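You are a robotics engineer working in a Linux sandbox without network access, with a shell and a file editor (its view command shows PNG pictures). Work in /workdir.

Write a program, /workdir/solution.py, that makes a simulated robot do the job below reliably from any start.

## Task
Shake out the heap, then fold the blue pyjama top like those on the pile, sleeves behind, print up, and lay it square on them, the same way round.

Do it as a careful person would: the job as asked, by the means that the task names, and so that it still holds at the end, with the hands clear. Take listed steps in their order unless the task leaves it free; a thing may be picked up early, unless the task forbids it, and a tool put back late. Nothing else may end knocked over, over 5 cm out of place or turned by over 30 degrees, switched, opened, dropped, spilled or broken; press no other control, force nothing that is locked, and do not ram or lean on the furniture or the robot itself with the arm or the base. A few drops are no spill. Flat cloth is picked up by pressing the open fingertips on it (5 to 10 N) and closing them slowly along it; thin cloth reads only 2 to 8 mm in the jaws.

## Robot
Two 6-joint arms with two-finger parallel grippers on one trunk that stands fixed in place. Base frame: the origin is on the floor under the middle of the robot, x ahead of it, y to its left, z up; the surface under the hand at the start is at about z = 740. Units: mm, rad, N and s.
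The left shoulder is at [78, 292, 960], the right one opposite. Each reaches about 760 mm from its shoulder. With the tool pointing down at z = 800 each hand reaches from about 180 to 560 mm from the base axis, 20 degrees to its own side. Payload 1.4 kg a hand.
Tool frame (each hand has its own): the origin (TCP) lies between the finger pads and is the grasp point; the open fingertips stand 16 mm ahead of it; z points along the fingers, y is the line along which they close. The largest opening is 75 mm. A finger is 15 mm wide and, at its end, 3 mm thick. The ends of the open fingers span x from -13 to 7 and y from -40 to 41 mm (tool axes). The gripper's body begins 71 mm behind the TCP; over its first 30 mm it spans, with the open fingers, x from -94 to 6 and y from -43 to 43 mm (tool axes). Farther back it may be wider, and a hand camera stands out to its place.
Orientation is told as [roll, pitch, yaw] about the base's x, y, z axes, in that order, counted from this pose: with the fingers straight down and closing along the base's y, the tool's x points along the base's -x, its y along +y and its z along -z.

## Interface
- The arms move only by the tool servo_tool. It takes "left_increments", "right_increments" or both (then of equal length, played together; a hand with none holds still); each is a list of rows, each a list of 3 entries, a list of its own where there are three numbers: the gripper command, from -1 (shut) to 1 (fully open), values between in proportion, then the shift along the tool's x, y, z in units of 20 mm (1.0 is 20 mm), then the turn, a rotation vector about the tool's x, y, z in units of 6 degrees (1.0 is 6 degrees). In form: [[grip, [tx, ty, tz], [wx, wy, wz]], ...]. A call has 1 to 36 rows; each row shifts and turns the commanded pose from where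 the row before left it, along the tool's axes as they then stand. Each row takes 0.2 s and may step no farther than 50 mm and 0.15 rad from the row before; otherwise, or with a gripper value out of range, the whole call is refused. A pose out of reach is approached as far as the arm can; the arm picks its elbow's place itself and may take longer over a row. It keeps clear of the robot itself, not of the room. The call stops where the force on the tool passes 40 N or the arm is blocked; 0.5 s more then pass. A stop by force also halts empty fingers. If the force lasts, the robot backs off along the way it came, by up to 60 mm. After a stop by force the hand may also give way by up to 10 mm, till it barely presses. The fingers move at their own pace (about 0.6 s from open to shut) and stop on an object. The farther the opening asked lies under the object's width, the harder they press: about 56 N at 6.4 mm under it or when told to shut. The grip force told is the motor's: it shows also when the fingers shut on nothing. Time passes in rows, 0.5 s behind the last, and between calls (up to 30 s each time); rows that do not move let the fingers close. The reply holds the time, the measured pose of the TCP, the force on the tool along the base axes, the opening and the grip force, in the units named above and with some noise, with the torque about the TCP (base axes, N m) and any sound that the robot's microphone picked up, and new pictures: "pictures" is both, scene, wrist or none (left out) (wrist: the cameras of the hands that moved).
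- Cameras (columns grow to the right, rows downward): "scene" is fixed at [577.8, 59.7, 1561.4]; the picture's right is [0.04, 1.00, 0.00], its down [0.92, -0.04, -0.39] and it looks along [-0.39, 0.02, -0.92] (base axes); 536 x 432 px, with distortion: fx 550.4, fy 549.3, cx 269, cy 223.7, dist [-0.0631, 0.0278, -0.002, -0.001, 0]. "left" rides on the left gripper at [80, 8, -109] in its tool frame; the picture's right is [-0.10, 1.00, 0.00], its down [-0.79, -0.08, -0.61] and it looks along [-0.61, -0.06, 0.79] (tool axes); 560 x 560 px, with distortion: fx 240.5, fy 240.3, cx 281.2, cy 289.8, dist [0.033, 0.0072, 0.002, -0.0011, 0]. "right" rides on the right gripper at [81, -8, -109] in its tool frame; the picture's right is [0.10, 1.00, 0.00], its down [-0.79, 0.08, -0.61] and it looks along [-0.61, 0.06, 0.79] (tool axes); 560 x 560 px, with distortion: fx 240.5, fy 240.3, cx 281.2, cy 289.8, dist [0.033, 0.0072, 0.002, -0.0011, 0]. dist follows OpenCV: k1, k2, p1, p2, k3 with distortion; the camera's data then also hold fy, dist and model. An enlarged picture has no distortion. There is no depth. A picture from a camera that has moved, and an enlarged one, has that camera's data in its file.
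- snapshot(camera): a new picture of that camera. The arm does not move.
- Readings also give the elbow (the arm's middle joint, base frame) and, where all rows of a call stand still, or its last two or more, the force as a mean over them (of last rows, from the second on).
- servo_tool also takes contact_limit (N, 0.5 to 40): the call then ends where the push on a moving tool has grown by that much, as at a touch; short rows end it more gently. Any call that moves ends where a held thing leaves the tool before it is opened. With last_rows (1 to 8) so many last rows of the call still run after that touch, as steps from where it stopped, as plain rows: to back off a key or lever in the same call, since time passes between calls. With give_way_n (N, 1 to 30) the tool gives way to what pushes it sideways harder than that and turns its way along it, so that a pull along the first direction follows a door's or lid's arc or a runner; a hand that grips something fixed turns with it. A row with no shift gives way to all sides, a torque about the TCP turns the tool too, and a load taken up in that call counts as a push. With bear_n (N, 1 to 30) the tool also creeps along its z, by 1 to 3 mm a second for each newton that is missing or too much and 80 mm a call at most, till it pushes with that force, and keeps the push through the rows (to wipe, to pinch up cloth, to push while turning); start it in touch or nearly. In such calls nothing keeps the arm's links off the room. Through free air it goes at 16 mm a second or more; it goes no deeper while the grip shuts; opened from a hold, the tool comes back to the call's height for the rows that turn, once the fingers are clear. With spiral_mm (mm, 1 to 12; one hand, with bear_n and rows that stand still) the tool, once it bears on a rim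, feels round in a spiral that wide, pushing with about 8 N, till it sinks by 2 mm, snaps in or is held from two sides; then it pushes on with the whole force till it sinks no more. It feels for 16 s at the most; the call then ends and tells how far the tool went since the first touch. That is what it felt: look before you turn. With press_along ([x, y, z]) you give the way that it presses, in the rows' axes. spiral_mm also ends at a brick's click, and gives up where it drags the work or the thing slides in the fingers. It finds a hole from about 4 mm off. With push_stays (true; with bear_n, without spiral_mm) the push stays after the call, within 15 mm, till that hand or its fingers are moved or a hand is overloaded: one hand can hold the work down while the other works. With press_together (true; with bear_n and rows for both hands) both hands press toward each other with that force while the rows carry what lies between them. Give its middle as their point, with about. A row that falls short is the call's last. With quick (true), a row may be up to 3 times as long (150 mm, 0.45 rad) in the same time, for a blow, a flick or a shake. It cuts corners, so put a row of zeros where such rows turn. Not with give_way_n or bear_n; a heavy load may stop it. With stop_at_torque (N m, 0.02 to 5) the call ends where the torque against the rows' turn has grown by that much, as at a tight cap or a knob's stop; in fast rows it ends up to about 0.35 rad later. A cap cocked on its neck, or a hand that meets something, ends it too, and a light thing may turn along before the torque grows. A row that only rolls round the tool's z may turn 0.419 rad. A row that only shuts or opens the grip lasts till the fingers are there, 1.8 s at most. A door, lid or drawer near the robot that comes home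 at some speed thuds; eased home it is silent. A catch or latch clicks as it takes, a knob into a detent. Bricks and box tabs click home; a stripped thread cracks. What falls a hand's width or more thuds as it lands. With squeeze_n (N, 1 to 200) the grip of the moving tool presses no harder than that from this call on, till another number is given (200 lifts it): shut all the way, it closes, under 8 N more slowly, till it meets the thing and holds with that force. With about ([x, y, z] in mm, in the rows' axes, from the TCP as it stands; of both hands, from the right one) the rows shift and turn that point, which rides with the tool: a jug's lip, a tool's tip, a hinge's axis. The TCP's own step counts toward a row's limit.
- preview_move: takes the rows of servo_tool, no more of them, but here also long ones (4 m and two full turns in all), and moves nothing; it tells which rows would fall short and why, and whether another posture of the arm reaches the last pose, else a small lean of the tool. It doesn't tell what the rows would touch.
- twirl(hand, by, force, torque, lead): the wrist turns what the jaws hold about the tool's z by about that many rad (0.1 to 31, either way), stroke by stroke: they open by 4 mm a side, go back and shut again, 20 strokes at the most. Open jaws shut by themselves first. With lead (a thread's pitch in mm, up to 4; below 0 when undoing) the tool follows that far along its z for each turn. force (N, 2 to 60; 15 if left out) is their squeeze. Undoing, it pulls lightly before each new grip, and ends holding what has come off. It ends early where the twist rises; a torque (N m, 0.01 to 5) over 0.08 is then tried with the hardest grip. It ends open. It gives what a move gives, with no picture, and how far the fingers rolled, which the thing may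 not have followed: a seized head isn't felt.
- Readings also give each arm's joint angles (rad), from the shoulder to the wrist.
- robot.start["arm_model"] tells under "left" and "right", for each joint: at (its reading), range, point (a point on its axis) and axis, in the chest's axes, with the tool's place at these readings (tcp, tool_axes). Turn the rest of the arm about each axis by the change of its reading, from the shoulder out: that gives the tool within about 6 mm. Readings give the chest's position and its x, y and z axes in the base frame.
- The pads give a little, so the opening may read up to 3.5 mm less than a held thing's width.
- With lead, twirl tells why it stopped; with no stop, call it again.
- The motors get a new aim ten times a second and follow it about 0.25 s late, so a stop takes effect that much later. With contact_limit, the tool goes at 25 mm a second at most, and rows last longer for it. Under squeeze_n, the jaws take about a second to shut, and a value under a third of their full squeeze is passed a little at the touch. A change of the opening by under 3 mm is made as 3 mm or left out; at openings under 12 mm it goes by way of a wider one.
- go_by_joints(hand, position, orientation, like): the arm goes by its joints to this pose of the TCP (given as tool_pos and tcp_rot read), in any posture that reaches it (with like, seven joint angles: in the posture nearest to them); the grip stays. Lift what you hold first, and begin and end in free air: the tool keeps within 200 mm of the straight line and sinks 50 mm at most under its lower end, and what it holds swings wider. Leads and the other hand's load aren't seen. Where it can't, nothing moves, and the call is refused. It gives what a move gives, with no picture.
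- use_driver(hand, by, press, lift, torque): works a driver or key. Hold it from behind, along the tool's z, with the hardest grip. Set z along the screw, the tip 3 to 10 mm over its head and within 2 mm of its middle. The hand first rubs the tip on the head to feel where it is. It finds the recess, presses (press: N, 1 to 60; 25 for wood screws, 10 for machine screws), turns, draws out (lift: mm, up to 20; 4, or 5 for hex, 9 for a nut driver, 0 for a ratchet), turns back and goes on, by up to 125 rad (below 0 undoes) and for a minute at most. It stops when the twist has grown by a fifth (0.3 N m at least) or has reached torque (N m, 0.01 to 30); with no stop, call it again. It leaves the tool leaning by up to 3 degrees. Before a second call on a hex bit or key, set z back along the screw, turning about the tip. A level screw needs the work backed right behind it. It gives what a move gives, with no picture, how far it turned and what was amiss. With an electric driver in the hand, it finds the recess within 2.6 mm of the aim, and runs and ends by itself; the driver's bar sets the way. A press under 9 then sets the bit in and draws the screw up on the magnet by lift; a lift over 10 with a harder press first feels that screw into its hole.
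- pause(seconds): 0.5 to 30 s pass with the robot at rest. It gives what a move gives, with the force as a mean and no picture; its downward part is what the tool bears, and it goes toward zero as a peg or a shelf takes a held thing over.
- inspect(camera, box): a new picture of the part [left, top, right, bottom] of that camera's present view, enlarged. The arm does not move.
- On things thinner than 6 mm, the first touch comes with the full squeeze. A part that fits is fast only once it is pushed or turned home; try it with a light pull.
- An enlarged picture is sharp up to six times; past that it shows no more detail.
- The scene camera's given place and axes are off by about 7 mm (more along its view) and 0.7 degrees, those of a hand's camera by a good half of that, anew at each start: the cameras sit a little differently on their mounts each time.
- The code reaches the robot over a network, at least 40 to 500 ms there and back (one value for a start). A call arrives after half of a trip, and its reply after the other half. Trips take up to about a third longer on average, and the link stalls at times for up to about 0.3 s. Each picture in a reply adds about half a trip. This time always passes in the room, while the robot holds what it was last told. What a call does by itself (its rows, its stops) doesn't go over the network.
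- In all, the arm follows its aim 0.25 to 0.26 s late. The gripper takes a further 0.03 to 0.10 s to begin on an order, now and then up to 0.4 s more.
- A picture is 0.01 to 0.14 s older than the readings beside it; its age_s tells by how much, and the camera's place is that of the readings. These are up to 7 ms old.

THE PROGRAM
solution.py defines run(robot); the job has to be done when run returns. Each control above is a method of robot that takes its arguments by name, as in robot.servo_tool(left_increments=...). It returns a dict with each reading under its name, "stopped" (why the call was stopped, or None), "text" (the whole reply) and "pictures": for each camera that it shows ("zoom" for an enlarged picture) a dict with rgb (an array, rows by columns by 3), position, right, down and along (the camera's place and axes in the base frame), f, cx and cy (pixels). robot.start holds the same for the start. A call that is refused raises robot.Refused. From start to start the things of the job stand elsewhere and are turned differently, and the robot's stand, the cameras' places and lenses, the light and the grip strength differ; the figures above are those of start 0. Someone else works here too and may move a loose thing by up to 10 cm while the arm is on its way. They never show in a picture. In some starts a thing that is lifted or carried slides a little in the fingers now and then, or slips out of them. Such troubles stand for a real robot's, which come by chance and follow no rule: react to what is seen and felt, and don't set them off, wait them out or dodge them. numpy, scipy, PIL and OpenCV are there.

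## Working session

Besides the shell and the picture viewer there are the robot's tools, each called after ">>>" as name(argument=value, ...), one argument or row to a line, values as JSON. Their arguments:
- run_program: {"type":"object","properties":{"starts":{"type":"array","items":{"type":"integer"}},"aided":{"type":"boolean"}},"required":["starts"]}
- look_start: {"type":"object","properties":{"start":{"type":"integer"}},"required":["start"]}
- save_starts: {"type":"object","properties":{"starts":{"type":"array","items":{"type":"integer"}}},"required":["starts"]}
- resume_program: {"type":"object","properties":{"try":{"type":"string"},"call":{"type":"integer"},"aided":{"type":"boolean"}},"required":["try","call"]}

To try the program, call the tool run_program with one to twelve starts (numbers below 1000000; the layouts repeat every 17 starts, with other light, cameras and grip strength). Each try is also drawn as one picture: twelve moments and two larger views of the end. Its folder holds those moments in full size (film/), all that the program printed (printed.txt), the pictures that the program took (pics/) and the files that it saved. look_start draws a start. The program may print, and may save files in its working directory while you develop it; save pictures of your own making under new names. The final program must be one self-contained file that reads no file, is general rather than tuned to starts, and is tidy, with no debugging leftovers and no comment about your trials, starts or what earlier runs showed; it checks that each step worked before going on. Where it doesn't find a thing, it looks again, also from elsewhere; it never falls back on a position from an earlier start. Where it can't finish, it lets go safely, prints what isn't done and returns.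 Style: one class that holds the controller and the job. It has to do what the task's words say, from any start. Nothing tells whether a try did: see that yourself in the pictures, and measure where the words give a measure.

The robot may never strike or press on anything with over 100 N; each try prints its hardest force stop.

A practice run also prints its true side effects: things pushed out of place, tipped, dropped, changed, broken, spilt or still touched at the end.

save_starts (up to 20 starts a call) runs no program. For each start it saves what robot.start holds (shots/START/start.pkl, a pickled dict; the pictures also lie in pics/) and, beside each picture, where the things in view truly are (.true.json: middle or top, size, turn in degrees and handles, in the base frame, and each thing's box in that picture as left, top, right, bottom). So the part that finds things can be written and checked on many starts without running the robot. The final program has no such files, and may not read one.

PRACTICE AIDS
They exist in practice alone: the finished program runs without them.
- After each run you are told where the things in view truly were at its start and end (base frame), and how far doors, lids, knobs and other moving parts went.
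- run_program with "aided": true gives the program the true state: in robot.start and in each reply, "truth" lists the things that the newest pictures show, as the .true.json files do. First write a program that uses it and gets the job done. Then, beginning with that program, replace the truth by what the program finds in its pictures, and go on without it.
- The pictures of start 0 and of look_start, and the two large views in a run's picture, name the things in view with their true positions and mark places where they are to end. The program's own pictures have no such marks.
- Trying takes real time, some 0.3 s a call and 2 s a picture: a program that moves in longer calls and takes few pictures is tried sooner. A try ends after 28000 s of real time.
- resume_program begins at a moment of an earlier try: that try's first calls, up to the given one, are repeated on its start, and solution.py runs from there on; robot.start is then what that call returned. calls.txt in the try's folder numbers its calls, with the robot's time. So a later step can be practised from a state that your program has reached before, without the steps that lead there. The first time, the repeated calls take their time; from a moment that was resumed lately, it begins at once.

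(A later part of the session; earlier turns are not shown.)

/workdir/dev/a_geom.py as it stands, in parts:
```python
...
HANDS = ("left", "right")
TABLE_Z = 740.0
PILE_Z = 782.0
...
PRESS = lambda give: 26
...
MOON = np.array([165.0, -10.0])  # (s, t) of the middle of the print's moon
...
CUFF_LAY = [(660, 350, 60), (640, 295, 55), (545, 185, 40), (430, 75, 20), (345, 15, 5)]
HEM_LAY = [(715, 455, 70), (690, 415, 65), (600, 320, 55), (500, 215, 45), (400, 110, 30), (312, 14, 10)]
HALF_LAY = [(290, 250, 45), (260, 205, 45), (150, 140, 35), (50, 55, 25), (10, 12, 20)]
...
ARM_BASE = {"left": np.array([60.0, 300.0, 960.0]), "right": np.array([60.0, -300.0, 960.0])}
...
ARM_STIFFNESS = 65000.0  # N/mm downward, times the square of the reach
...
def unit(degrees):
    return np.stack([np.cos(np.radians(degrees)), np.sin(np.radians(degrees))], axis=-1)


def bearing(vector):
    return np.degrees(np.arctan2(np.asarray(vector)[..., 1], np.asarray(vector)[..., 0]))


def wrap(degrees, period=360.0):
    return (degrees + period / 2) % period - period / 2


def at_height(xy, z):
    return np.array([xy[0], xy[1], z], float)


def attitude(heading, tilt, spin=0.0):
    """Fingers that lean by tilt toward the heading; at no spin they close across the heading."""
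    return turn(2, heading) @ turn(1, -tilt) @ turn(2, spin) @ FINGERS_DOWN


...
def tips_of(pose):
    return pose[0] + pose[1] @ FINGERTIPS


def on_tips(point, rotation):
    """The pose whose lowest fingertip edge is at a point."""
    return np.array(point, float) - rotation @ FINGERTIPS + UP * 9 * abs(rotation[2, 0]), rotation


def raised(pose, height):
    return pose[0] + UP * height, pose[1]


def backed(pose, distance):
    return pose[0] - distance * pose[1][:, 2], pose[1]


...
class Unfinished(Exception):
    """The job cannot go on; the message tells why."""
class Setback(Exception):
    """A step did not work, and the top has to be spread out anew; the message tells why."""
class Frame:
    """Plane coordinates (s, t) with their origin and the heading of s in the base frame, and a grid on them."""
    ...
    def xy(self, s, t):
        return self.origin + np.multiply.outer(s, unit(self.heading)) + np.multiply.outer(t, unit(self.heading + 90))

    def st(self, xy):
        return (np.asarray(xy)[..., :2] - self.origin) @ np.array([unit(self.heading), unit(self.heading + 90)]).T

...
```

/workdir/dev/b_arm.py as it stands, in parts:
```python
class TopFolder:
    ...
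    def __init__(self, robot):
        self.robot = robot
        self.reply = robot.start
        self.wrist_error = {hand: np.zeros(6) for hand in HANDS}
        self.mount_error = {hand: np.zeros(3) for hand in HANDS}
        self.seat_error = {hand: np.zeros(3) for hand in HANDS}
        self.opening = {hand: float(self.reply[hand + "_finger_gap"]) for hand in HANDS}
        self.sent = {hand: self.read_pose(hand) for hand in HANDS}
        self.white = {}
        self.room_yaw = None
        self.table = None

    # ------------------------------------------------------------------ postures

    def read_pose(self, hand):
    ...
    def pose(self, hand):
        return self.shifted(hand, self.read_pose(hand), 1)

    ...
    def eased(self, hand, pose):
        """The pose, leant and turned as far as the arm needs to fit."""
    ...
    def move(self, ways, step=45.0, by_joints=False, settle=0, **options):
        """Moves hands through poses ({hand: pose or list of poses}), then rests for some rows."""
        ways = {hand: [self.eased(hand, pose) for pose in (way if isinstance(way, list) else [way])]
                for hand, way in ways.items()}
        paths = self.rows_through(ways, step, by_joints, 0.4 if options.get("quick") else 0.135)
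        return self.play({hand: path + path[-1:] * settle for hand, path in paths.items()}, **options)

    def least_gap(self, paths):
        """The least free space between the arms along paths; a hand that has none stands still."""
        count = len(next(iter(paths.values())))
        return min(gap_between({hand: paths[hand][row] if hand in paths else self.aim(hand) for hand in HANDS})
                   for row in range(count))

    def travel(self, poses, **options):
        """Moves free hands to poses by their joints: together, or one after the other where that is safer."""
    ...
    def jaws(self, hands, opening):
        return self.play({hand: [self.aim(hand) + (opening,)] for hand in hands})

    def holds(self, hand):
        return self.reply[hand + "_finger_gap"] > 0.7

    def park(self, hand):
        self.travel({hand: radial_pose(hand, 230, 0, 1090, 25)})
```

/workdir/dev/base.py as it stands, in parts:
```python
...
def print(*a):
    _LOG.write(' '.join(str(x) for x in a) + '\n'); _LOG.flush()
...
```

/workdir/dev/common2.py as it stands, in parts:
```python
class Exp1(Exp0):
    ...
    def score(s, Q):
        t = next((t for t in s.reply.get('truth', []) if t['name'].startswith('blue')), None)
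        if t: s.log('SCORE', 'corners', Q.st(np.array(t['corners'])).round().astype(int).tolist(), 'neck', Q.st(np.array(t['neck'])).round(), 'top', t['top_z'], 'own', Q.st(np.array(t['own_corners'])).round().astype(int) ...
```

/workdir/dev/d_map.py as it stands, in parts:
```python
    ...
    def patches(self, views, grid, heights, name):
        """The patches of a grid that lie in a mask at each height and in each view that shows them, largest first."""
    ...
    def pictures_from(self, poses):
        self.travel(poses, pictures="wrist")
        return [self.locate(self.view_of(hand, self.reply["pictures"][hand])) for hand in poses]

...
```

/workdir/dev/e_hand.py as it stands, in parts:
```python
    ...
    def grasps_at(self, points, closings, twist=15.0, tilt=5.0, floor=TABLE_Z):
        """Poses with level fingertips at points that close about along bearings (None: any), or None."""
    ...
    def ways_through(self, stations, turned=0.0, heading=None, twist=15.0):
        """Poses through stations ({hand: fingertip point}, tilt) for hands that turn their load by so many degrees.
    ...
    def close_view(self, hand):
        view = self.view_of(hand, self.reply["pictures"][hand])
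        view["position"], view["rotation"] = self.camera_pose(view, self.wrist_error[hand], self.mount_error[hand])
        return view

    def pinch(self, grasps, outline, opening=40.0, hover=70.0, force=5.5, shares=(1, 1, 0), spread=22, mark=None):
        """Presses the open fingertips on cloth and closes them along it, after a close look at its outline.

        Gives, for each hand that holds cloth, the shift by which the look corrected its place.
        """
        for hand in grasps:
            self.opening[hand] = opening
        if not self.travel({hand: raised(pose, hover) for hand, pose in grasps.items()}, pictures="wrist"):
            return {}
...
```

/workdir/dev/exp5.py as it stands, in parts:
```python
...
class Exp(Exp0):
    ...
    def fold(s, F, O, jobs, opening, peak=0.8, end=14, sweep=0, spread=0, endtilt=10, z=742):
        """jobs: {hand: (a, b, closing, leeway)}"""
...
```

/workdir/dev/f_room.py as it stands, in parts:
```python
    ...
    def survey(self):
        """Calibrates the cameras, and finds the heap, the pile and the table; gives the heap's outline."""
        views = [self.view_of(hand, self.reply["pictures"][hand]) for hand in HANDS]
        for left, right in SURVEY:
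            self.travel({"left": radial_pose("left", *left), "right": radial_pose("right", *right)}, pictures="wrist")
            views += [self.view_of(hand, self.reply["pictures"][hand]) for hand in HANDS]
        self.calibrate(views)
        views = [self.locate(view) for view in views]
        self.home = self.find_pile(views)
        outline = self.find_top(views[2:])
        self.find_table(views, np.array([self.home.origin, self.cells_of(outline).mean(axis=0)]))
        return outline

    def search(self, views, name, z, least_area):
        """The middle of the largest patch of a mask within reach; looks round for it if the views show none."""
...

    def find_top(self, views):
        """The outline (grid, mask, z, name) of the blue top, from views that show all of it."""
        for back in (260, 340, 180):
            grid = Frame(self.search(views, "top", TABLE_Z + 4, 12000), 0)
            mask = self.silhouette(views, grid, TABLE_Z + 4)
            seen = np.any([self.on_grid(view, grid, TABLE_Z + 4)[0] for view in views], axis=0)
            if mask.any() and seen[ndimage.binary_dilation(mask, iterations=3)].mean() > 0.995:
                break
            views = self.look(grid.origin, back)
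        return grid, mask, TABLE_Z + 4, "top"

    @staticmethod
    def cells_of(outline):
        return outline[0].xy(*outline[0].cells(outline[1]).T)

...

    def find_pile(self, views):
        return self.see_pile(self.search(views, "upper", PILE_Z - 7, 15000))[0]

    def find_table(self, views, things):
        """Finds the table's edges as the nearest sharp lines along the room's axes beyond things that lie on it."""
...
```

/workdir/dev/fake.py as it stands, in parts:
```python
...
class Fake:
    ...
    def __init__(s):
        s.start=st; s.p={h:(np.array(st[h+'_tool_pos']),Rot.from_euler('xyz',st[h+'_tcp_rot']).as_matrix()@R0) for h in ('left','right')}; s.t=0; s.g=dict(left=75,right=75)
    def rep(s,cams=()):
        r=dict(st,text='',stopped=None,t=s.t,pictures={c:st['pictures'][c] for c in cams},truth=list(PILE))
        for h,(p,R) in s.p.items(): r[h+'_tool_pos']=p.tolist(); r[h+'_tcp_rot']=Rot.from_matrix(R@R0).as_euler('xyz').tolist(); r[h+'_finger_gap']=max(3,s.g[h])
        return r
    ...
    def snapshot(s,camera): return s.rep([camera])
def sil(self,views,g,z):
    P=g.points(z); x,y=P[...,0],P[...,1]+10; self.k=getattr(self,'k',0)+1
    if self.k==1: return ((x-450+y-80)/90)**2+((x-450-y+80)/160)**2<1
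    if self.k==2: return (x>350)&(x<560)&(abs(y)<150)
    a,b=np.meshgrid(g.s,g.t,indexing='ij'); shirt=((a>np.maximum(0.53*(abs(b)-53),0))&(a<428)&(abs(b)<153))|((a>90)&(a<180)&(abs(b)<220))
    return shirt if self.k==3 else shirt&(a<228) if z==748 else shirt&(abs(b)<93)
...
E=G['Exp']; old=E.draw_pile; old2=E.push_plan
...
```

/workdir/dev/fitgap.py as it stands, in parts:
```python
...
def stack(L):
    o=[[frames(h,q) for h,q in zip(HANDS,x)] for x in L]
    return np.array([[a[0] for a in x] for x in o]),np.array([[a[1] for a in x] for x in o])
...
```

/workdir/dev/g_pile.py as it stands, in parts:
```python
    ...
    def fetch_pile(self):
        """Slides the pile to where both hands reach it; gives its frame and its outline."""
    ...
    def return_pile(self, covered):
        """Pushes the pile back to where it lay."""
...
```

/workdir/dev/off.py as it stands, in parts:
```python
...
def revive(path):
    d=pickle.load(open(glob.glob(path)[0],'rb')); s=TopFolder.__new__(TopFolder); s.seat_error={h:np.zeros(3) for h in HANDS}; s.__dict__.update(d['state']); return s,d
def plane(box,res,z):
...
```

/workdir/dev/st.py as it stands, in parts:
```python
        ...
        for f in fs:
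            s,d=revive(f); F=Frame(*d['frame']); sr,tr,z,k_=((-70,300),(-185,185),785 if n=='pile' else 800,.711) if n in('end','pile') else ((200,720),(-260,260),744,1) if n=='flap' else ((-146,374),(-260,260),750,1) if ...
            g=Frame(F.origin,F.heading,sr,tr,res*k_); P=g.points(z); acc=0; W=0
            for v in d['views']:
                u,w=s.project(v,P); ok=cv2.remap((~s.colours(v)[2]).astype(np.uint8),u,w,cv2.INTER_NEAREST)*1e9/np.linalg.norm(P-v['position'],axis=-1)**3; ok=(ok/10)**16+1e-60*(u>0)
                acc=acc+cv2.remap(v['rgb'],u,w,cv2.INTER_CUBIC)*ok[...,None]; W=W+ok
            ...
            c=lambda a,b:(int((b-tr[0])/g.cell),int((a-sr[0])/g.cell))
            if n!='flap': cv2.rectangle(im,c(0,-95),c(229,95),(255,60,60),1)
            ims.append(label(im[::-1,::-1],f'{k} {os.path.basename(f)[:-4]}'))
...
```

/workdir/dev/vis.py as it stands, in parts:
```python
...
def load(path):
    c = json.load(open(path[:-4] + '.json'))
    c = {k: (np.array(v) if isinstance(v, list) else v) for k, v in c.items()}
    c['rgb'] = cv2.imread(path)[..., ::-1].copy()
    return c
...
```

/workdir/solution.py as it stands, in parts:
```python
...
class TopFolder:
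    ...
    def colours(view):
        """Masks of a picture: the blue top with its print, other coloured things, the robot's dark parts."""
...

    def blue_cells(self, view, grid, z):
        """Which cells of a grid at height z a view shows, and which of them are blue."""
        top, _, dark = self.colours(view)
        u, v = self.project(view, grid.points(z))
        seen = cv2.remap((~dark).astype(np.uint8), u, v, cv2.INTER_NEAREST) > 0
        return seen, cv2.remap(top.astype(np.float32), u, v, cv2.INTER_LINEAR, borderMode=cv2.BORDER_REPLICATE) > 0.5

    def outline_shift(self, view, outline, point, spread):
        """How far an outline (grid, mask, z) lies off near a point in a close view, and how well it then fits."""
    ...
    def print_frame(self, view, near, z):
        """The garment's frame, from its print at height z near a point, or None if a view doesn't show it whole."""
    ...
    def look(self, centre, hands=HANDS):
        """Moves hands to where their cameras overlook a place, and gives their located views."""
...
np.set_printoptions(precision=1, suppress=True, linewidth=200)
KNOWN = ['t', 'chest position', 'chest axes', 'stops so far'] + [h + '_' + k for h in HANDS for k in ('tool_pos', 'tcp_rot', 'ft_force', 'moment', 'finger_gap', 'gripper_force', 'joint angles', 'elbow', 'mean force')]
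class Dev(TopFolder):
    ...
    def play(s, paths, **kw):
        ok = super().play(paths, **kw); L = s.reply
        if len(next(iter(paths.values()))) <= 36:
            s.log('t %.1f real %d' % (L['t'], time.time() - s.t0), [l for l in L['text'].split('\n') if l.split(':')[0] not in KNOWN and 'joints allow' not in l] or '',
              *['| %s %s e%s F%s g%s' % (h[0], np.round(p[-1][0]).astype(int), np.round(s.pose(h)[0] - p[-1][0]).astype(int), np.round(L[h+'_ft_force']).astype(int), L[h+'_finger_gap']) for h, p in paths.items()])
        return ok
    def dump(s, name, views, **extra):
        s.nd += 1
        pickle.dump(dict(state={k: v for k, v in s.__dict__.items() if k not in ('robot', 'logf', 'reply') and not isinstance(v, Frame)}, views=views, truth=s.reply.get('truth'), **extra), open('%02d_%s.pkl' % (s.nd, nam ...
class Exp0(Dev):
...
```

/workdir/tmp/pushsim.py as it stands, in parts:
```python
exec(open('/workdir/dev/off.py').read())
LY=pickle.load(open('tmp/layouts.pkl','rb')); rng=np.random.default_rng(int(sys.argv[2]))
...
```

```bash
cd /workdir; export OMP_NUM_THREADS=1
python3 - <<'E'
s=open('dev/e_hand.py').read()
i=s.index('    def pinch(')
s=s[:i]+'''    def corrections(self, grasps, outline, spread, mark):
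        """From hands above their grasps: by how much each has to shift to meet the outline, and the print, as planned."""
        shifts = {}
        for hand in grasps:
            view, point = self.close_view(hand), tips_of(grasps[hand])
            shift, match = self.outline_shift(view, outline, point, spread)
            if match < 0.55:
                raise Setback("the top no longer lies as it was seen")
            slant = (point - view["position"])[:2] / (view["position"][2] - point[2])
            shifts[hand] = shift - slant * (slant @ shift) / (slant @ slant + 0.5) if match > 0.8 else np.zeros(2)
            seen = mark and self.print_frame(view, mark[0], mark[1], 30, 10)
            if seen:
                along, moved = unit(mark[2]), seen.xy(*MOON) - mark[0].xy(*MOON)
                shifts[hand] += along * np.clip(along @ (moved - shifts[hand]), -25, 25)
                self.note("mark", moved, round(wrap(seen.heading - mark[0].heading), 1))
            self.note("shift", hand, shift, shifts[hand], round(match, 2))
        return shifts

    def press_and_close(self, grasps, opening, force):
        """Lowers the open fingertips on cloth, presses, and closes them along it."""
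        if not self.move({hand: (position + at_height(-16 * rotation[:2, 2], 22), rotation)
                          for hand, (position, rotation) in grasps.items()}, step=30, settle=2):
            return
        paths = {}
        for hand in grasps:
            position, rotation = self.aim(hand)
            aim = position + at_height(0.7 * np.clip(position - self.pose(hand)[0], -12, 12), -22)
            paths[hand] = [(aim - UP * sink, rotation, opening) for sink in (-4, 6, 12, 12)]
        if not self.play(paths):
            return
        for hand in grasps:
            position, rotation = self.aim(hand)
            give = np.sum((position - ARM_BASE[hand])[:2] ** 2) / ARM_STIFFNESS
            aim = at_height(position, self.pose(hand)[0][2] - np.clip(force * give, 9, 30))
            paths[hand] = [(aim, rotation, opening * share) for share in (1, 1, 0)]
        self.play(paths)

    def pinch(self, grasps, outline, opening, hover=70.0, force=7.0, spread=22, mark=None):
        """Pinches up cloth with each hand, after a close look at it; a hand that misses tries again, wider and harder.

        mark is the garment's frame, the print's height and the bearing along which the print places the hands.
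        """
        if grasps is None:
            raise Setback("the top cannot be reached as it lies")
        missing = grasps
        for attempt in range(3):
            for hand in missing:
                self.opening[hand] = opening + 8 * attempt
            if self.travel({hand: raised(pose, hover) for hand, pose in missing.items()}, pictures="wrist"):
                if attempt == 0:
                    shifts = self.corrections(grasps, outline, spread, mark)
                    missing = {hand: (pose[0] + at_height(shifts[hand], 0), pose[1]) for hand, pose in grasps.items()}
                self.press_and_close(missing, opening + 8 * attempt, force + 1.5 * attempt)
            missing = {hand: pose for hand, pose in missing.items() if not self.holds(hand)}
            if not missing:
                return
            self.note("missed", list(missing))
            self.jaws(missing, opening)
        raise Setback("a pinch finds no cloth")

    def carry(self, ways, **options):
        """Moves hands that hold cloth, and checks that they still do."""
        done = self.move(ways, **options)
        if not all(self.holds(hand) for hand in ways):
            raise Setback("the cloth slipped out of a hand")
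        if not done:
            raise Setback("an arm was stopped")

    def hands_apart(self):
        return np.linalg.norm(np.subtract(*(tips_of(self.pose(hand)) for hand in HANDS))[:2])

    def let_go(self, hands=HANDS, opening=26.0, rise=70.0):
        self.jaws(hands, opening)
        self.move(self.ways_through([({hand: tips_of(self.aim(hand)) + UP * rise for hand in hands}, 10)], twist=40))

    def shake(self, stroke, times):
        aims = {hand: self.aim(hand) for hand in HANDS}
        self.play({hand: [(position - UP * share * stroke, rotation, 0.0) for share in [1, 0] * times]
                   for hand, (position, rotation) in aims.items()}, quick=True)

    @staticmethod
    def abreast(frame, stations, width, floor=TABLE_Z):
        """Stations of both hands side by side, from (s, height over the floor, tilt) in a frame."""
        return [({hand: at_height(frame.xy(s, side * width / 2), floor + height) for hand, side in zip(HANDS, (1, -1))}, tilt)
                for s, height, tilt in stations]

    def pair(self, frame, stations, width, toe_in, spins=(0, 0)):
        """Poses of both hands abreast that lean along a frame's heading, turned toward each other by toe_in."""
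        return {hand: [self.eased(hand, on_tips(points[hand], attitude(frame.heading - side * toe_in, tilt, spin)))
                       for points, tilt in self.abreast(frame, stations, width)]
                for hand, side, spin in zip(HANDS, (1, -1), spins)}
'''
open('dev/e_hand.py','w').write(s)
s=open('dev/b_arm.py').read()
s=s.replace('''        self.table = None
''','''        self.table = None
        self.home = self.pile = None
        self.spread_at = self.halve_at = self.pile_at = None
''').replace('''return self.reply[hand + "_finger_gap"] > 0.7''','''return self.opening[hand] == 0 and 0.7 < self.reply[hand + "_finger_gap"] < 20''')
open('dev/b_arm.py','w').write(s)
s=open('dev/f_room.py').read()
s=s.replace("self.home = self.find_pile(views)","self.home = self.pile = self.see_pile(self.search(views, \"upper\", PILE_Z - 7, 15000))[0]")
s=s.replace('''    def find_pile(self, views):
        return self.see_pile(self.search(views, "upper", PILE_Z - 7, 15000))[0]

''','')
s=s.replace('''"""The outline (grid, mask, z, name) of the blue top, from views that show all of it."""''','''"""The outline (grid, mask, z, name) of the blue top; looks again until the views show all of it."""''')
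s=s.replace("def find_top(self, views):","def find_top(self, views, z=TABLE_Z + 4):").replace("TABLE_Z + 4,","z,").replace("grid, TABLE_Z + 4)","grid, z)").replace('''            views = self.look(grid.origin, back)
        return''','''            views = self.look(grid.origin, back)
        self.views = views
        return''')
open('dev/f_room.py','w').write(s)
E
cat > dev/h_job.py <<'E'

    # ------------------------------------------------------------------- job

    def see_top(self, guess, s, z):
        """The top's outline from above a guessed frame's place s, and its own frame if its print shows (at height z)."""
        outline = self.find_top(self.look(guess.xy(s, 0)), (TABLE_Z + 2 + z) / 2)
        frames = [frame for frame in (self.print_frame(view, guess, z) for view in self.views) if frame]
        if not frames:
            return outline, None
        heading = bearing(sum(unit(frame.heading) for frame in frames))
        return outline, Frame(np.mean([frame.xy(*MOON) for frame in frames], axis=0), heading).moved(*-MOON)

    def far_ends(self, outline):
        """The two points of an outline that lie farthest apart, the left one first."""
        hull = cv2.convexHull(self.cells_of(outline).astype(np.float32))[:, 0]
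        apart = np.linalg.norm(hull[:, None] - hull, axis=2)
        ends = hull[list(np.unravel_index(apart.argmax(), apart.shape))].astype(float)
        return ends[np.argsort(-self.spread_at.st(ends)[:, 1])]

    def cuff_grasps(self, outline):
        """Grasps at the outline's far ends; an end that its hand cannot reach is first drawn closer by the other."""
        for _ in range(3):
            ends = self.far_ends(outline)
            axis = bearing(ends[0] - ends[1])
            points = {hand: at_height(Frame(end, axis).xy(*inset), TABLE_Z + 3) for hand, end, inset in zip(HANDS, ends, CUFF_INSETS)}
            grasps = self.grasps_at(points, {hand: axis + CUFF_CLOSING for hand in HANDS}, 20)
            if grasps:
                return grasps, outline
            far, near = sorted(HANDS, key=lambda hand: -np.linalg.norm((points[hand] - ARM_BASE[hand])[:2]))
            self.park(far)
            self.pinch(self.grasps_at({near: points[far]}, {near: axis + CUFF_CLOSING}, 30), outline, 30, hover=120)
            goal = points[far][:2] + 110 * unit(bearing(self.spread_at.xy(470, 130 if far == "left" else -130) - points[far][:2]))
            self.carry(self.ways_through([({near: points[far] + UP * 25}, 15), ({near: at_height(goal, TABLE_Z + 14)}, 15)], twist=40), step=25)
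            self.let_go([near], rise=110)
            outline = self.find_top(self.look(ends.mean(axis=0)))
        raise Setback("the top cannot be reached as it lies")

    def shake_out(self, outline):
        """Lifts the top by its cuffs, stretches and shakes it, and lays it on its front with the hem far and free."""
        self.pinch(*self.cuff_grasps(outline), CUFF_OPENING, hover=120, force=6)
        frame, spins = self.spread_at, (0, CUFF_SPIN)
        self.carry({hand: raised(self.aim(hand), 120) for hand in HANDS})
        self.carry(self.pair(frame, [(450, 260, 30)], 350, 15, spins), by_joints=True)
        for width in (420, 460, 500):
            self.carry(self.pair(frame, [(440, 350, 35)], width, 15, spins), settle=1)
            if width - self.hands_apart() > 22:
                break
        width = min(width, self.hands_apart() + 10)
        self.shake(80, 2)
        self.carry(self.pair(frame, CUFF_LAY[:1], width, 15, spins), step=35, settle=2)
        self.carry(self.pair(frame, CUFF_LAY[1:], width, 15, spins), step=38)
        self.let_go(opening=30)
        return self.find_top(self.look(frame.xy(450, 0)))

    def spread(self, outline):
        """Lifts the top by the corners of its hem and lays it flat on its back; gives its outline and frame."""
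        frame = self.spread_at
        cells = frame.st(self.cells_of(outline))
        cells = cells[cells[:, 0] > cells[:, 0].max() - 110]
        corners = np.array([cells[np.argmax(cells @ (1, 0.8 * side))] for side in (1, -1)])
        hem = Frame(frame.xy(*corners.mean(axis=0)), frame.heading + bearing(corners[0] - corners[1]) - 90)
        width = np.linalg.norm(corners[0] - corners[1])
        self.note("hem", corners.tolist(), width)
        if not 270 < width < 340:
            raise Setback("the hem does not lie free")
        points = self.abreast(hem, [(-HEM_INSET[0], 2, 0)], width - 2 * HEM_INSET[1])[0][0]
        self.pinch(self.grasps_at(points, {hand: hem.heading + HEM_CLOSING for hand in HANDS}, 25), outline, HEM_OPENING, force=6)
        width = self.hands_apart() + HEM_TAUT
        self.carry(self.ways_through(self.abreast(frame, [(560, 150, 30), (460, 400, 45)], width - 20), heading=frame.heading, twist=25))
        self.carry(self.ways_through(self.abreast(frame, [(460, 480, 55)], width), heading=frame.heading, twist=25), settle=1)
        self.note("hem width", round(width), round(self.hands_apart()))
        self.shake(80, 2)
        self.lay(self.ways_through(self.abreast(frame, HEM_LAY, width), heading=frame.heading, twist=25), 4)
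        outline, top = self.see_top(frame.moved(HEM_LAY[0][0], 0, 180), 200, TABLE_Z + 6)
        if top is None:
            raise Setback("the print does not show")
        return outline, top

    def lay(self, ways, rest):
        """Carries the top to the start of ways, lets it come to rest, lays it along them and lets go."""
        self.carry({hand: way[0] for hand, way in ways.items()}, step=35, settle=rest)
        self.carry({hand: way[1:] for hand, way in ways.items()}, step=30, settle=1)
        self.let_go()

    def halve(self, outline, top):
        """Lifts the flat top by its sides at half its length, and lays it down with the lower half behind."""
        cells = top.st(self.cells_of(outline))
        sides = np.array([np.percentile(cells[np.abs(cells[:, 0] - s) < 6, 1], (0, 100)) for s in (250, 280, 310)]).mean(axis=0)
        middle = top.moved(HALF_LENGTH, sides.mean(), 180 + MID_SKEW)
        self.note("FLAT", round(top.heading), "s", cells[:, 0].min().round(), cells[:, 0].max().round(), "sides", sides)
        points = self.abreast(middle, [(0, 2, 0)], np.ptp(sides) - 2 * MID_INSET)[0][0]
        self.pinch(self.grasps_at(points, {hand: middle.heading for hand in HANDS}, 25), outline, MID_OPENING,
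                   mark=(top, TABLE_Z + 6, top.heading))
        width = self.hands_apart() + MID_TAUT
        self.carry(self.ways_through(self.abreast(middle, [(0, 100, 15), (0, 200, 25), (0, 290, 30)], width), twist=25), step=40)
        self.shake(40, 1)
        self.note("mid width", round(np.ptp(sides) - 2 * MID_INSET), round(width), round(self.hands_apart()))
        self.lay(self.ways_through(self.abreast(self.halve_at, HALF_LAY, width), wrap(self.halve_at.heading - middle.heading), twist=25), 3)

    def see_half(self):
        """The halved top's outline, its frame, its print's frame and its length from the collar to the fold."""
        guess = self.halve_at.moved(228, 0, 180)
        outline, printed = self.see_top(guess, 120, TABLE_Z + 14)
        if printed is None:
            raise Setback("the print does not show")
        cells, across = printed.st(self.cells_of(outline)), np.arange(-90, 91, 10)
        slope, length = np.polyfit(across, [cells[np.abs(cells[:, 1] - t) < 5, 0].max(initial=0) for t in across], 1)
        top = printed.moved(*MOON, -np.degrees(np.arctan(slope)) / 2).moved(*-MOON)
        cells = top.st(self.cells_of(outline))
        self.note("HALF L", round(length), "skew", round(np.degrees(np.arctan(slope)), 1), "packet", cells.min(axis=0).round(), cells.max(axis=0).round())
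        return outline, top, printed, length

    def pile_offsets(self, pile, outline):
        """Where each hand, above its place at the end of the lay, sees the pile, relative to where it was seen."""
        points = self.abreast(pile.moved(0, 0, 90), [(-40, 130, 0)], 165, PILE_Z)[0][0]
        poses = self.grasps_at(points, {hand: pile.heading + 90 for hand in HANDS}, 25, floor=PILE_Z)
        if poses is None:
            raise Unfinished("the pile is out of reach of both hands")
        self.opening = {hand: 75.0 for hand in HANDS}
        fits = [self.outline_shift(view, outline, pile.origin, 80) for view in self.pictures_from(poses)]
        self.note("pile offsets", [(pile.st(pile.origin + shift).round(), round(match, 2)) for shift, match in fits])
        return {hand: at_height(shift * (match > 0.8) * OFFSET_GAIN, 0) for hand, (shift, match) in zip(HANDS, fits)}

    def fold_onto_pile(self, pile, offsets):
        """Lifts the halved top along one side's fold, so that this sleeve hangs behind, and lays it on the pile over the other."""
        outline, top, printed, length = self.see_half()
        cells = top.st(self.cells_of(outline))
        # The pinch at the shoulder has to catch the hem below it too.
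        ends = {"right": np.clip(2 * length - 416, 26, 50) + SHOULDER_INSET,
                "left": cells[np.abs(cells[:, 1] - SIDE_FOLD) < 6, 0].max() - FOLD_INSET}
        points = {hand: at_height(top.xy(ends[hand], SIDE_FOLD), TABLE_Z + 3) for hand in HANDS}
        self.pinch(self.grasps_at(points, {hand: top.heading + 90 for hand in HANDS}), outline, LINE_OPENING, spread=30,
                   mark=(printed, TABLE_Z + 14, top.heading + 90))
        middle, width = (ends["left"] + ends["right"]) / 2, self.hands_apart() + LINE_TAUT
        line = top.moved(middle, SIDE_FOLD, -90)
        self.carry(self.ways_through(self.abreast(line, [(5, 60, 10), (30, 200, 20), (40, 340, 30)], width), twist=25), step=40)
        across = pile.moved(length / 2 - middle + LAY_FORWARD, 0, 90)
        self.carry(self.ways_through(self.abreast(across, [(-90, 345, 30)], width, PILE_Z), wrap(across.heading - line.heading), twist=25), settle=2)
        self.note("line width", ends, round(width), round(self.hands_apart()))
        stations = [({hand: point + offsets[hand] for hand, point in points.items()}, tilt)
                    for points, tilt in self.abreast(across, PILE_LAY, width, PILE_Z)]
        self.carry(self.ways_through(stations, heading=across.heading, twist=25), step=25, settle=1)
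        self.jaws(HANDS, 25)
        self.move({hand: backed(self.aim(hand), 30) for hand in HANDS}, step=20)
        self.move(self.ways_through([({hand: tips_of(self.aim(hand)) + at_height(30 * unit(across.heading + side * 90), 70)
                                       for hand, side in zip(HANDS, (1, -1))}, 10)], twist=40), step=30)

    def inspect_result(self, pile):
        """How far the folded top's edges (fold, collar, and both sides) lie outside those of the pile."""
        self.park("left")
        view, grid = self.look_down(pile.origin), pile.grid((-220, 220), (-220, 220))
        self.views = [view]
        cells = grid.cells((self.patches([view], grid, (PILE_Z + 6, PILE_Z + 20), "top") + [np.ones(grid.shape, bool)])[0])
        self.note("RESULT", cells.min(axis=0), cells.max(axis=0), "area", len(cells) * 4)

    def work(self):
        outline = self.survey()
        self.plan_layout()
        self.halve(*self.spread(self.shake_out(outline)))
        self.park("left")
        pile, outline = self.fetch_pile()
        self.fold_onto_pile(pile, self.pile_offsets(pile, outline))
        self.inspect_result(pile)
        self.return_pile(True)
        self.park("right")
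E
python3 - <<'E'
s=open('/workdir/dev/a_geom.py').read()
s=s.replace('''UP = np''','''PILE_LAY = [(-70, 305, 30), (5, 250, 35), (103, 196, 45), (73, 194, 45), (-27, 98, 35), (-67, 34, 45), (-79, 16, 45)]
CUFF_INSETS, CUFF_CLOSING, CUFF_OPENING, CUFF_SPIN = [(-10, 0), (12, -12)], 48, 30, 30
HEM_INSET, HEM_CLOSING, HEM_OPENING, HEM_TAUT = (8, 20), 90, 35, 10
HALF_LENGTH, MID_SKEW, MID_INSET, MID_OPENING, MID_TAUT = 217, 2.0, 20, 44, 15
SIDE_FOLD, SHOULDER_INSET, FOLD_INSET, LINE_OPENING, LINE_TAUT, LAY_FORWARD, OFFSET_GAIN = 94, 20, 18, 44, 15, 6, 1.0
UP = np''',1)
open('/workdir/dev/a_geom.py','w').write(s)
E
cat > dev/z_dev.py <<'E'

import os, time, pickle
np.set_printoptions(precision=1, suppress=True, linewidth=200, legacy='1.25')
KNOWN = ['t', 'chest position', 'chest axes', 'stops so far'] + [h + '_' + k for h in HANDS for k in ('tool_pos', 'tcp_rot', 'ft_force', 'moment', 'finger_gap', 'gripper_force', 'joint angles', 'elbow', 'mean force')]
class Dev(TopFolder):
    def __init__(s, robot):
        s.logf = open('log.txt', 'w'); s.t0 = time.time(); s.nd = 0; s.seen = {}
        s.N = int(os.getcwd().split('start')[-1].split('_')[0])
        super().__init__(robot)
    def log(s, *a):
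        s.logf.write(' '.join(str(x) for x in a) + '\n'); s.logf.flush()
    note = log
    def play(s, paths, **kw):
        ok = super().play(paths, **kw); L = s.reply
        for t in L.get('truth', []): s.seen[next((k for k in ('blue', 'orange', 'green') if k in t['name']), 'x')] = t
        if len(next(iter(paths.values()))) <= 36:
            s.log('t %.1f real %d' % (L['t'], time.time() - s.t0), [l for l in L['text'].split('\n') if l.split(':')[0] not in KNOWN and 'joints allow' not in l] or '',
              *['| %s %s e%s F%s g%s' % (h[0], np.round(p[-1][0]).astype(int), np.round(s.pose(h)[0] - p[-1][0]).astype(int), np.round(L[h+'_ft_force']).astype(int), L[h+'_finger_gap']) for h, p in paths.items()])
        return ok
    def dump(s, name, views, F, **extra):
        s.nd += 1; views = [dict({k: x for k, x in v.items() if k != 'masks'}, rgb=v['rgb'].astype(np.float16)) for v in views]
        state = {k: (('F', v.origin, v.heading) if isinstance(v, Frame) else v) for k, v in s.__dict__.items() if k not in ('robot', 'logf', 'reply', 'views', 'down')}
        pickle.dump(dict(state=state, views=views, truth=dict(s.seen), frame=(F.origin, F.heading), **extra), open('%02d_%s.pkl' % (s.nd, name), 'wb'))
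    def true(s, key='orange'):
        t = s.seen.get(key); return t and Frame(t['centre'], t['yaw'] + 90)
    def shake_out(s, *a):
        r = super().shake_out(*a); s.dump('flap', s.views, s.spread_at); return r
    def see_top(s, guess, at, z):
        O, F = super().see_top(guess, at, z); s.dump('flat' if at > 150 else 'hem', s.views, F or guess); t = s.seen.get('blue')
        if t and F: s.log('TRUE neck', F.st(np.array(t['neck'])).round(), 'own', F.st(np.array(t['own_corners'])).round().astype(int).tolist(), 'top', t['top_z'])
        return O, F
    def look_down(s, *a, **k):
        s.down = super().look_down(*a, **k); return s.down
    def see_pile(s, near, covered=False):
        try: Q, O = super().see_pile(near, covered)
        except Unfinished: s.dump('pile', [s.down], Frame(near, 0).moved(114.5, 0, 180)); raise
        T, G = s.true(), s.true('green'); s.dump('push' if covered else 'pile', [s.down], (T or Q).moved(114.5, 0, 180))
        if T and G: s.log('PILE true', T.origin, T.heading, 'seen', T.st(Q.origin), round(wrap(Q.heading - T.heading)), 'green', T.st(G.origin), G.heading - T.heading)
        if covered: s.score('score')
        return Q, O
    def score(s, tag):
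        t, Q = s.seen.get('blue'), s.true()
        if t and Q: s.log(tag, 'corners', Q.st(np.array(t['corners'])).round().astype(int).tolist(), 'neck', Q.st(np.array(t['neck'])).round(), 'top', t['top_z'], 'own', Q.st(np.array(t['own_corners'])).round().astype(int).tolist())
    def inspect_result(s, pile):
        r = super().inspect_result(pile); s.dump('end', s.views, pile.moved(114.5, 0, 180)); s.score('SCORE'); return r
    def plan_layout(s):
        super().plan_layout(); s.log('LAYOUT', *[(F.origin.round(), round(F.heading)) for F in (s.home, s.spread_at.moved(500, 0), s.halve_at.moved(114, 0), s.pile_at)], [int(t[1]) for t in s.table])
def run(robot):
    s = Exp(robot); V = VAR.get(s.N, {}); s.log(s.N, V); globals().update(V)
    try: s.work()
    except Exception as e:
        import traceback; s.log('EXC', repr(e)[:200], [(f.name, f.lineno) for f in traceback.extract_tb(e.__traceback__)])
E
cat > dev/mk.sh <<'E'
#!/bin/bash
cd /workdir; cat dev/[a-y]_*.py dev/z_dev.py dev/$1.py > solution.py; python3 -c "import ast;ast.parse(open('solution.py').read())"
E
mv dev/common.py dev/common2.py dev/exp[1-9].py dev/exp_*.py old/ 
cat > dev/exp10.py <<'E'
class Exp(Dev): pass
X = dict(HEM_INSET=(18, 20), HEM_CLOSING=0, HEM_OPENING=32)
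DRAG = dict(HALF_LAY=[(335, 245, 50), (305, 205, 45), (180, 140, 35), (60, 55, 25), (10, 12, 20)])
HARD = dict(PRESS=lambda give: 38)
VAR = {3: {}, 5: X, 11: DRAG, 14: dict(X, **DRAG), 15: HARD, 8: dict(X, **HARD), 13: dict(DRAG, **HARD), 6: dict(X, **DRAG, **HARD), 2: {}, 7: X, 16: {}, 9: {}, 1: {}, 4: {}}
E
python3 - <<'E'
s=open('/workdir/dev/off.py').read()
s=s.replace("s.__dict__.update(d['state']); return s,d","s.__dict__.update({k:Frame(*v[1:]) if isinstance(v,tuple) and v[:1]==('F',) else v for k,v in d['state'].items()}); s.note=lambda *a:None\n    for v in d['views']: v['rgb']=v['rgb'].astype(np.float32)\n    return s,d")
open('/workdir/dev/off.py','w').write(s)
s=open('/workdir/dev/st.py').read()
s=s.replace("(~s.colours(v)[2])","s.colours(v)['clear']").replace("n in('end','pile')","n in('end','pile','push')").replace("if n!='flap':","if n in('end','pile','push'):")
open('/workdir/dev/st.py','w').write(s)
s=open('/workdir/dev/fake.py').read()
s=s[:s.index('def sil(')].replace("truth=list(PILE)","truth=[]")+'''
LY=pickle.load(open('/workdir/tmp/layouts.pkl','rb'))[N%17]; Frame=G['Frame']; E=G['Exp']; W=dict(pile=Frame(LY['home'],LY['home'][2]))
def shape(F,f):
    g=Frame(F.xy(200,0),0,(-500,500),(-500,500)); a,b=F.st(g.points(0)).transpose(2,0,1); return g,f(a,b),744,'top'
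shirt=lambda a,b:((a>np.maximum(0.53*(abs(b)-53),0))&(a<410)&(abs(b)<153))|((a>90)&(a<180)&(abs(b)<220))
def survey(s):
    s.table=LY['table']; s.home=s.pile=W['pile']; s.room_yaw=0; s.look_down(s.home.origin); g=Frame(LY['heap'].mean(0),0); m=np.zeros(g.shape,np.uint8)
    cv2.fillConvexPoly(m,cv2.convexHull(((g.st(LY['heap'])+400)/2)[:,::-1].astype(np.int32)),1); W['heap']=m; W['g']=g; return g,m>0,744,'top'
def find_top(s,views,z=0):
    import inspect; s.views=views
    if inspect.stack()[1].function=='cuff_grasps':
        g=W['g']; p=G['tips_of'](W['drop']); cv2.line(W['heap'],(200,200),tuple(((g.st(p)+400)/2)[::-1].astype(int).tolist()),1,12); return g,W['heap']>0,744,'top'
    return shape(s.spread_at,lambda a,b:(a>350)&(a<630)&(abs(b)<152))
def see_top(s,guess,at,z): s.views=s.look(guess.xy(at,0)); return shape(guess,shirt if at>150 else lambda a,b:shirt(a,b)&(a<226)),guess
def see_pile(s,near,covered=False): s.look_down(near); return W['pile'],None
def wrapm(name,after):
    old=getattr(E,name)
    def f(s,*a,**k): r=old(s,*a,**k); after(s,r,*a); return r
    setattr(E,name,f)
wrapm('draw_pile',lambda s,r,p,goal:W.update(pile=goal)); wrapm('next_push',lambda s,r,*a:r and W.update(pile=r[1])); wrapm('let_go',lambda s,r,*a:W.update(drop=s.aim('left')))
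E.survey=survey; E.find_top=find_top; E.see_top=see_top; E.see_pile=see_pile; E.print_frame=lambda s,v,g,*a:g; E.locate=lambda s,v:v; E.find_lines=lambda s,v:v; E.outline_shift=lambda s,*a:(np.zeros(2),1.); E.dump=lambda *a,**k:None
op=E.play; GAP=[999,0]
def play(s,paths,**k):
    g=s.least_gap(paths)
    if g<GAP[0]: GAP[:]=g,f.t
    return op(s,paths,**k)
E.play=play
f=Fake(); G['run'](f); L=open('log.txt').read().split('\\n'); print(N,'t',round(f.t),'gap',np.round(GAP),'pushes',sum(l.startswith('push to') for l in L),[l for l in L if l.startswith('EXC')])
'''
open('/workdir/dev/fake.py','w').write(s)
E
dev/mk.sh exp10; time (for k in 3 5 11 14 15 8 13; do python3 dev/fake.py $k; done > tmp/o1 2>&1 & for k in 6 2 7 16 9 1 4; do python3 dev/fake.py $k; done; wait; cat tmp/o1)
```

```text
6 t 196 gap [41. 97.] pushes 6 []
2 t 225 gap [39. 51.] pushes 7 []
7 t 221 gap [ 41. 119.] pushes 7 []
16 t 182 gap [ 44. 106.] pushes 4 ["EXC Unfinished('the pile is 430 mm and 41 degrees from where it lay') [('run', 1305), ('work', 1254), ('return_pile', 1090)]"]
9 t 195 gap [41.  3.] pushes 8 ["EXC Unfinished('the pile is 101 mm and 27 degrees from where it lay') [('run', 1305), ('work', 1254), ('return_pile', 1090)]"]
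1 t 221 gap [31. 76.] pushes 6 []
4 t 177 gap [ 42. 101.] pushes 4 []
3 t 187 gap [ 41. 111.] pushes 5 []
5 t 192 gap [ 41. 114.] pushes 5 []
11 t 211 gap [ 41. 103.] pushes 7 []
14 t 200 gap [ 41. 102.] pushes 6 []
15 t 193 gap [ 41. 114.] pushes 5 []
8 t 201 gap [ 41. 111.] pushes 6 []
13 t 202 gap [ 41. 102.] pushes 6 []
real	0m54.257s
user	1m30.829s
sys	0m9.864s
```

>>> run_program(
  starts=[3,5,11,14,15,8,6,2,7,16,9,1],
  aided=true,
)

```text
start 3: the program ran to its end; ended at 298 s after 101 calls; force stops 2, the hardest at 40 N; side effects: none; picture: runs/024_start3/film.png
truly, at the start (base frame, mm): blue pyjama top middle [360.0, 139.0, 771.0], its own corners (two of the hem, then the upper outer ends) [[291.0, 101.0, 741.0], [354.0, 139.0, 742.0], [447.0, 66.0, 741.0], [280.0, 186.0, 741.0]], the middle of its top edge [447.0, 151.0, 745.0], 21% lying open
truly, at the end (base frame, mm): blue pyjama top middle [369.0, -502.0, 796.0], its own corners (two of the hem, then the upper outer ends) [[425.0, -560.0, 783.0], [414.0, -575.0, 783.0], [391.0, -498.0, 790.0], [355.0, -551.0, 783.0]], the middle of its top edge [461.0, -554.0, 788.0], 27% lying open; folded orange pyjama top middle [399.0, -511.0, 771.0], turned -129.0 degrees; folded green pyjama top middle [400.0, -509.0, 750.0], turned -132.0 degrees

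start 5: the program ran to its end; ended at 273 s after 92 calls; force stops 0; side effects: pyjama pile was pushed out of place; picture: runs/024_start5/film.png
truly, at the start (base frame, mm): blue pyjama top middle [436.0, 78.0, 771.0], its own corners (two of the hem, then the upper outer ends) [[358.0, 70.0, 741.0], [431.0, 80.0, 742.0], [488.0, -23.0, 741.0], [381.0, 153.0, 741.0]], the middle of its top edge [521.0, 55.0, 745.0], 20% lying open
truly, at the end (base frame, mm): blue pyjama top middle [461.0, -479.0, 793.0], its own corners (two of the hem, then the upper outer ends) [[550.0, -479.0, 783.0], [543.0, -551.0, 783.0], [487.0, -490.0, 786.0], [459.0, -506.0, 782.0]], the middle of its top edge [569.0, -479.0, 787.0], 29% lying open; folded orange pyjama top middle [489.0, -468.0, 771.0], turned -103.0 degrees; folded green pyjama top middle [483.0, -458.0, 750.0], turned -133.0 degrees

start 11: the program ran to its end; ended at 171 s after 71 calls; force stops 0; side effects: pyjama pile was pushed out of place; picture: runs/024_start11/film.png
truly, at the start (base frame, mm): blue pyjama top middle [452.0, 57.0, 771.0], its own corners (two of the hem, then the upper outer ends) [[374.0, 61.0, 741.0], [447.0, 60.0, 742.0], [489.0, -50.0, 741.0], [409.0, 140.0, 741.0]], the middle of its top edge [533.0, 22.0, 745.0], 21% lying open
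truly, at the end (base frame, mm): blue pyjama top middle [482.0, 152.0, 749.0], its own corners (two of the hem, then the upper outer ends) [[667.0, 148.0, 742.0], [422.0, 14.0, 742.0], [367.0, 38.0, 750.0], [646.0, 258.0, 753.0]], the middle of its top edge [527.0, 54.0, 746.0], 47% lying open; folded orange pyjama top middle [484.0, -207.0, 771.0], turned -131.0 degrees; folded green pyjama top middle [475.0, -200.0, 750.0], turned -133.0 degrees

start 14: the program ran to its end; ended at 281 s after 111 calls; force stops 3, the hardest at 40 N; side effects: none; picture: runs/024_start14/film.png
truly, at the start (base frame, mm): blue pyjama top middle [373.0, 100.0, 771.0], its own corners (two of the hem, then the upper outer ends) [[295.0, 90.0, 741.0], [367.0, 102.0, 742.0], [428.0, 1.0, 741.0], [315.0, 173.0, 741.0]], the middle of its top edge [459.0, 79.0, 745.0], 20% lying open
truly, at the end (base frame, mm): blue pyjama top middle [481.0, -666.0, 793.0], its own corners (two of the hem, then the upper outer ends) [[587.0, -705.0, 783.0], [530.0, -777.0, 784.0], [501.0, -661.0, 787.0], [466.0, -696.0, 782.0]], the middle of its top edge [571.0, -706.0, 795.0], 31% lying open

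start 15: the program ran to its end; ended at 323 s after 111 calls; force stops 1, the hardest at 40 N; side effects: none; picture: runs/024_start15/film.png
truly, at the start (base frame, mm): blue pyjama top middle [399.0, 142.0, 771.0], its own corners (two of the hem, then the upper outer ends) [[324.0, 163.0, 741.0], [395.0, 146.0, 742.0], [411.0, 29.0, 741.0], [375.0, 232.0, 741.0]], the middle of its top edge [470.0, 90.0, 745.0], 20% lying open
truly, at the end (base frame, mm): blue pyjama top middle [393.0, -649.0, 795.0], its own corners (two of the hem, then the upper outer ends) [[507.0, -670.0, 783.0], [466.0, -721.0, 783.0], [380.0, -623.0, 792.0], [395.0, -683.0, 782.0]], the middle of its top edge [489.0, -675.0, 792.0], 29% lying open

start 8: the program ran to its end; ended at 236 s after 90 calls; force stops 0; side effects: pyjama pile was pushed out of place; picture: runs/024_start8/film.png
truly, at the start (base frame, mm): blue pyjama top middle [493.0, 34.0, 771.0], its own corners (two of the hem, then the upper outer ends) [[421.0, 4.0, 741.0], [488.0, 35.0, 742.0], [572.0, -48.0, 741.0], [419.0, 90.0, 741.0]], the middle of its top edge [582.0, 36.0, 745.0], 21% lying open
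truly, at the end (base frame, mm): blue pyjama top middle [494.0, -125.0, 796.0], its own corners (two of the hem, then the upper outer ends) [[590.0, -99.0, 783.0], [623.0, -157.0, 785.0], [503.0, -92.0, 791.0], [501.0, -153.0, 783.0]], the middle of its top edge [584.0, -80.0, 796.0], 29% lying open; folded orange pyjama top middle [506.0, -117.0, 771.0], turned -73.0 degrees; folded green pyjama top middle [517.0, -133.0, 750.0], turned -89.0 degrees

start 6: the program ran to its end; ended at 270 s after 101 calls; force stops 2, the hardest at 40 N; side effects: none; picture: runs/024_start6/film.png
truly, at the start (base frame, mm): blue pyjama top middle [521.0, 175.0, 771.0], its own corners (two of the hem, then the upper outer ends) [[443.0, 182.0, 741.0], [516.0, 178.0, 742.0], [553.0, 66.0, 741.0], [481.0, 259.0, 741.0]], the middle of its top edge [600.0, 136.0, 745.0], 21% lying open
truly, at the end (base frame, mm): blue pyjama top middle [434.0, -475.0, 795.0], its own corners (two of the hem, then the upper outer ends) [[521.0, -485.0, 783.0], [529.0, -531.0, 783.0], [437.0, -461.0, 797.0], [429.0, -505.0, 783.0]], the middle of its top edge [540.0, -460.0, 789.0], 29% lying open; folded orange pyjama top middle [453.0, -467.0, 771.0], turned -88.0 degrees; folded green pyjama top middle [458.0, -452.0, 750.0], turned -102.0 degrees

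start 2: the program ran to its end; ended at 27 s after 8 calls; force stops 0; side effects: none; picture: runs/024_start2/film.png
truly, at the start (base frame, mm): blue pyjama top middle [428.0, 15.0, 771.0], its own corners (two of the hem, then the upper outer ends) [[379.0, 75.0, 741.0], [427.0, 20.0, 742.0], [373.0, -85.0, 741.0], [461.0, 102.0, 741.0]], the middle of its top edge [456.0, -69.0, 745.0], 21% lying open
truly, at the end (base frame, mm): blue pyjama top middle [428.0, 15.0, 771.0], its own corners (two of the hem, then the upper outer ends) [[379.0, 75.0, 741.0], [427.0, 20.0, 742.0], [373.0, -85.0, 741.0], [461.0, 102.0, 741.0]], the middle of its top edge [456.0, -69.0, 745.0], 21% lying open; folded orange pyjama top middle [49.0, -592.0, 771.0], turned -162.0 degrees; folded green pyjama top middle [54.0, -584.0, 750.0], turned -165.0 degrees

start 7: the program ran to its end; ended at 30 s after 8 calls; force stops 0; side effects: none; picture: runs/024_start7/film.png
truly, at the start (base frame, mm): blue pyjama top middle [496.0, 72.0, 771.0], its own corners (two of the hem, then the upper outer ends) [[459.0, 140.0, 741.0], [496.0, 77.0, 742.0], [422.0, -15.0, 741.0], [544.0, 151.0, 741.0]], the middle of its top edge [507.0, -16.0, 745.0], 20% lying open
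truly, at the end (base frame, mm): blue pyjama top middle [496.0, 72.0, 771.0], its own corners (two of the hem, then the upper outer ends) [[459.0, 140.0, 741.0], [496.0, 77.0, 742.0], [422.0, -15.0, 741.0], [544.0, 151.0, 741.0]], the middle of its top edge [507.0, -16.0, 745.0], 20% lying open; folded orange pyjama top middle [52.0, -578.0, 771.0], turned -103.0 degrees

start 16: the program ran to its end; ended at 18 s after 4 calls; force stops 0; side effects: none; picture: runs/024_start16/film.png
truly, at the start (base frame, mm): blue pyjama top middle [383.0, -106.0, 771.0], its own corners (two of the hem, then the upper outer ends) [[341.0, -41.0, 741.0], [383.0, -101.0, 742.0], [317.0, -198.0, 741.0], [425.0, -24.0, 741.0]], the middle of its top edge [401.0, -193.0, 745.0], 20% lying open
truly, at the end (base frame, mm): blue pyjama top middle [383.0, -106.0, 771.0], its own corners (two of the hem, then the upper outer ends) [[341.0, -41.0, 741.0], [383.0, -101.0, 742.0], [317.0, -198.0, 741.0], [425.0, -24.0, 741.0]], the middle of its top edge [401.0, -193.0, 745.0], 20% lying open

start 9: the program ran to its end; ended at 52 s after 19 calls; force stops 0; side effects: pyjama top is still touched; picture: runs/024_start9/film.png
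truly, at the start (base frame, mm): blue pyjama top middle [443.0, 264.0, 771.0], its own corners (two of the hem, then the upper outer ends) [[382.0, 216.0, 741.0], [437.0, 263.0, 742.0], [541.0, 207.0, 741.0], [357.0, 298.0, 741.0]], the middle of its top edge [528.0, 290.0, 745.0], 20% lying open
truly, at the end (base frame, mm): blue pyjama top middle [444.0, 264.0, 769.0], its own corners (two of the hem, then the upper outer ends) [[382.0, 215.0, 741.0], [438.0, 263.0, 741.0], [557.0, 226.0, 741.0], [352.0, 302.0, 741.0]], the middle of its top edge [528.0, 292.0, 745.0], 20% lying open

start 1: the program ran to its end; ended at 19 s after 4 calls; force stops 0; side effects: none; picture: runs/024_start1/film.png
truly, at the start (base frame, mm): blue pyjama top middle [393.0, -330.0, 771.0], its own corners (two of the hem, then the upper outer ends) [[326.0, -289.0, 741.0], [390.0, -325.0, 742.0], [373.0, -442.0, 741.0], [395.0, -238.0, 741.0]], the middle of its top edge [446.0, -401.0, 745.0], 21% lying open
truly, at the end (base frame, mm): blue pyjama top middle [393.0, -330.0, 771.0], its own corners (two of the hem, then the upper outer ends) [[326.0, -289.0, 741.0], [390.0, -325.0, 742.0], [373.0, -442.0, 741.0], [395.0, -238.0, 741.0]], the middle of its top edge [446.0, -401.0, 745.0], 21% lying open
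```

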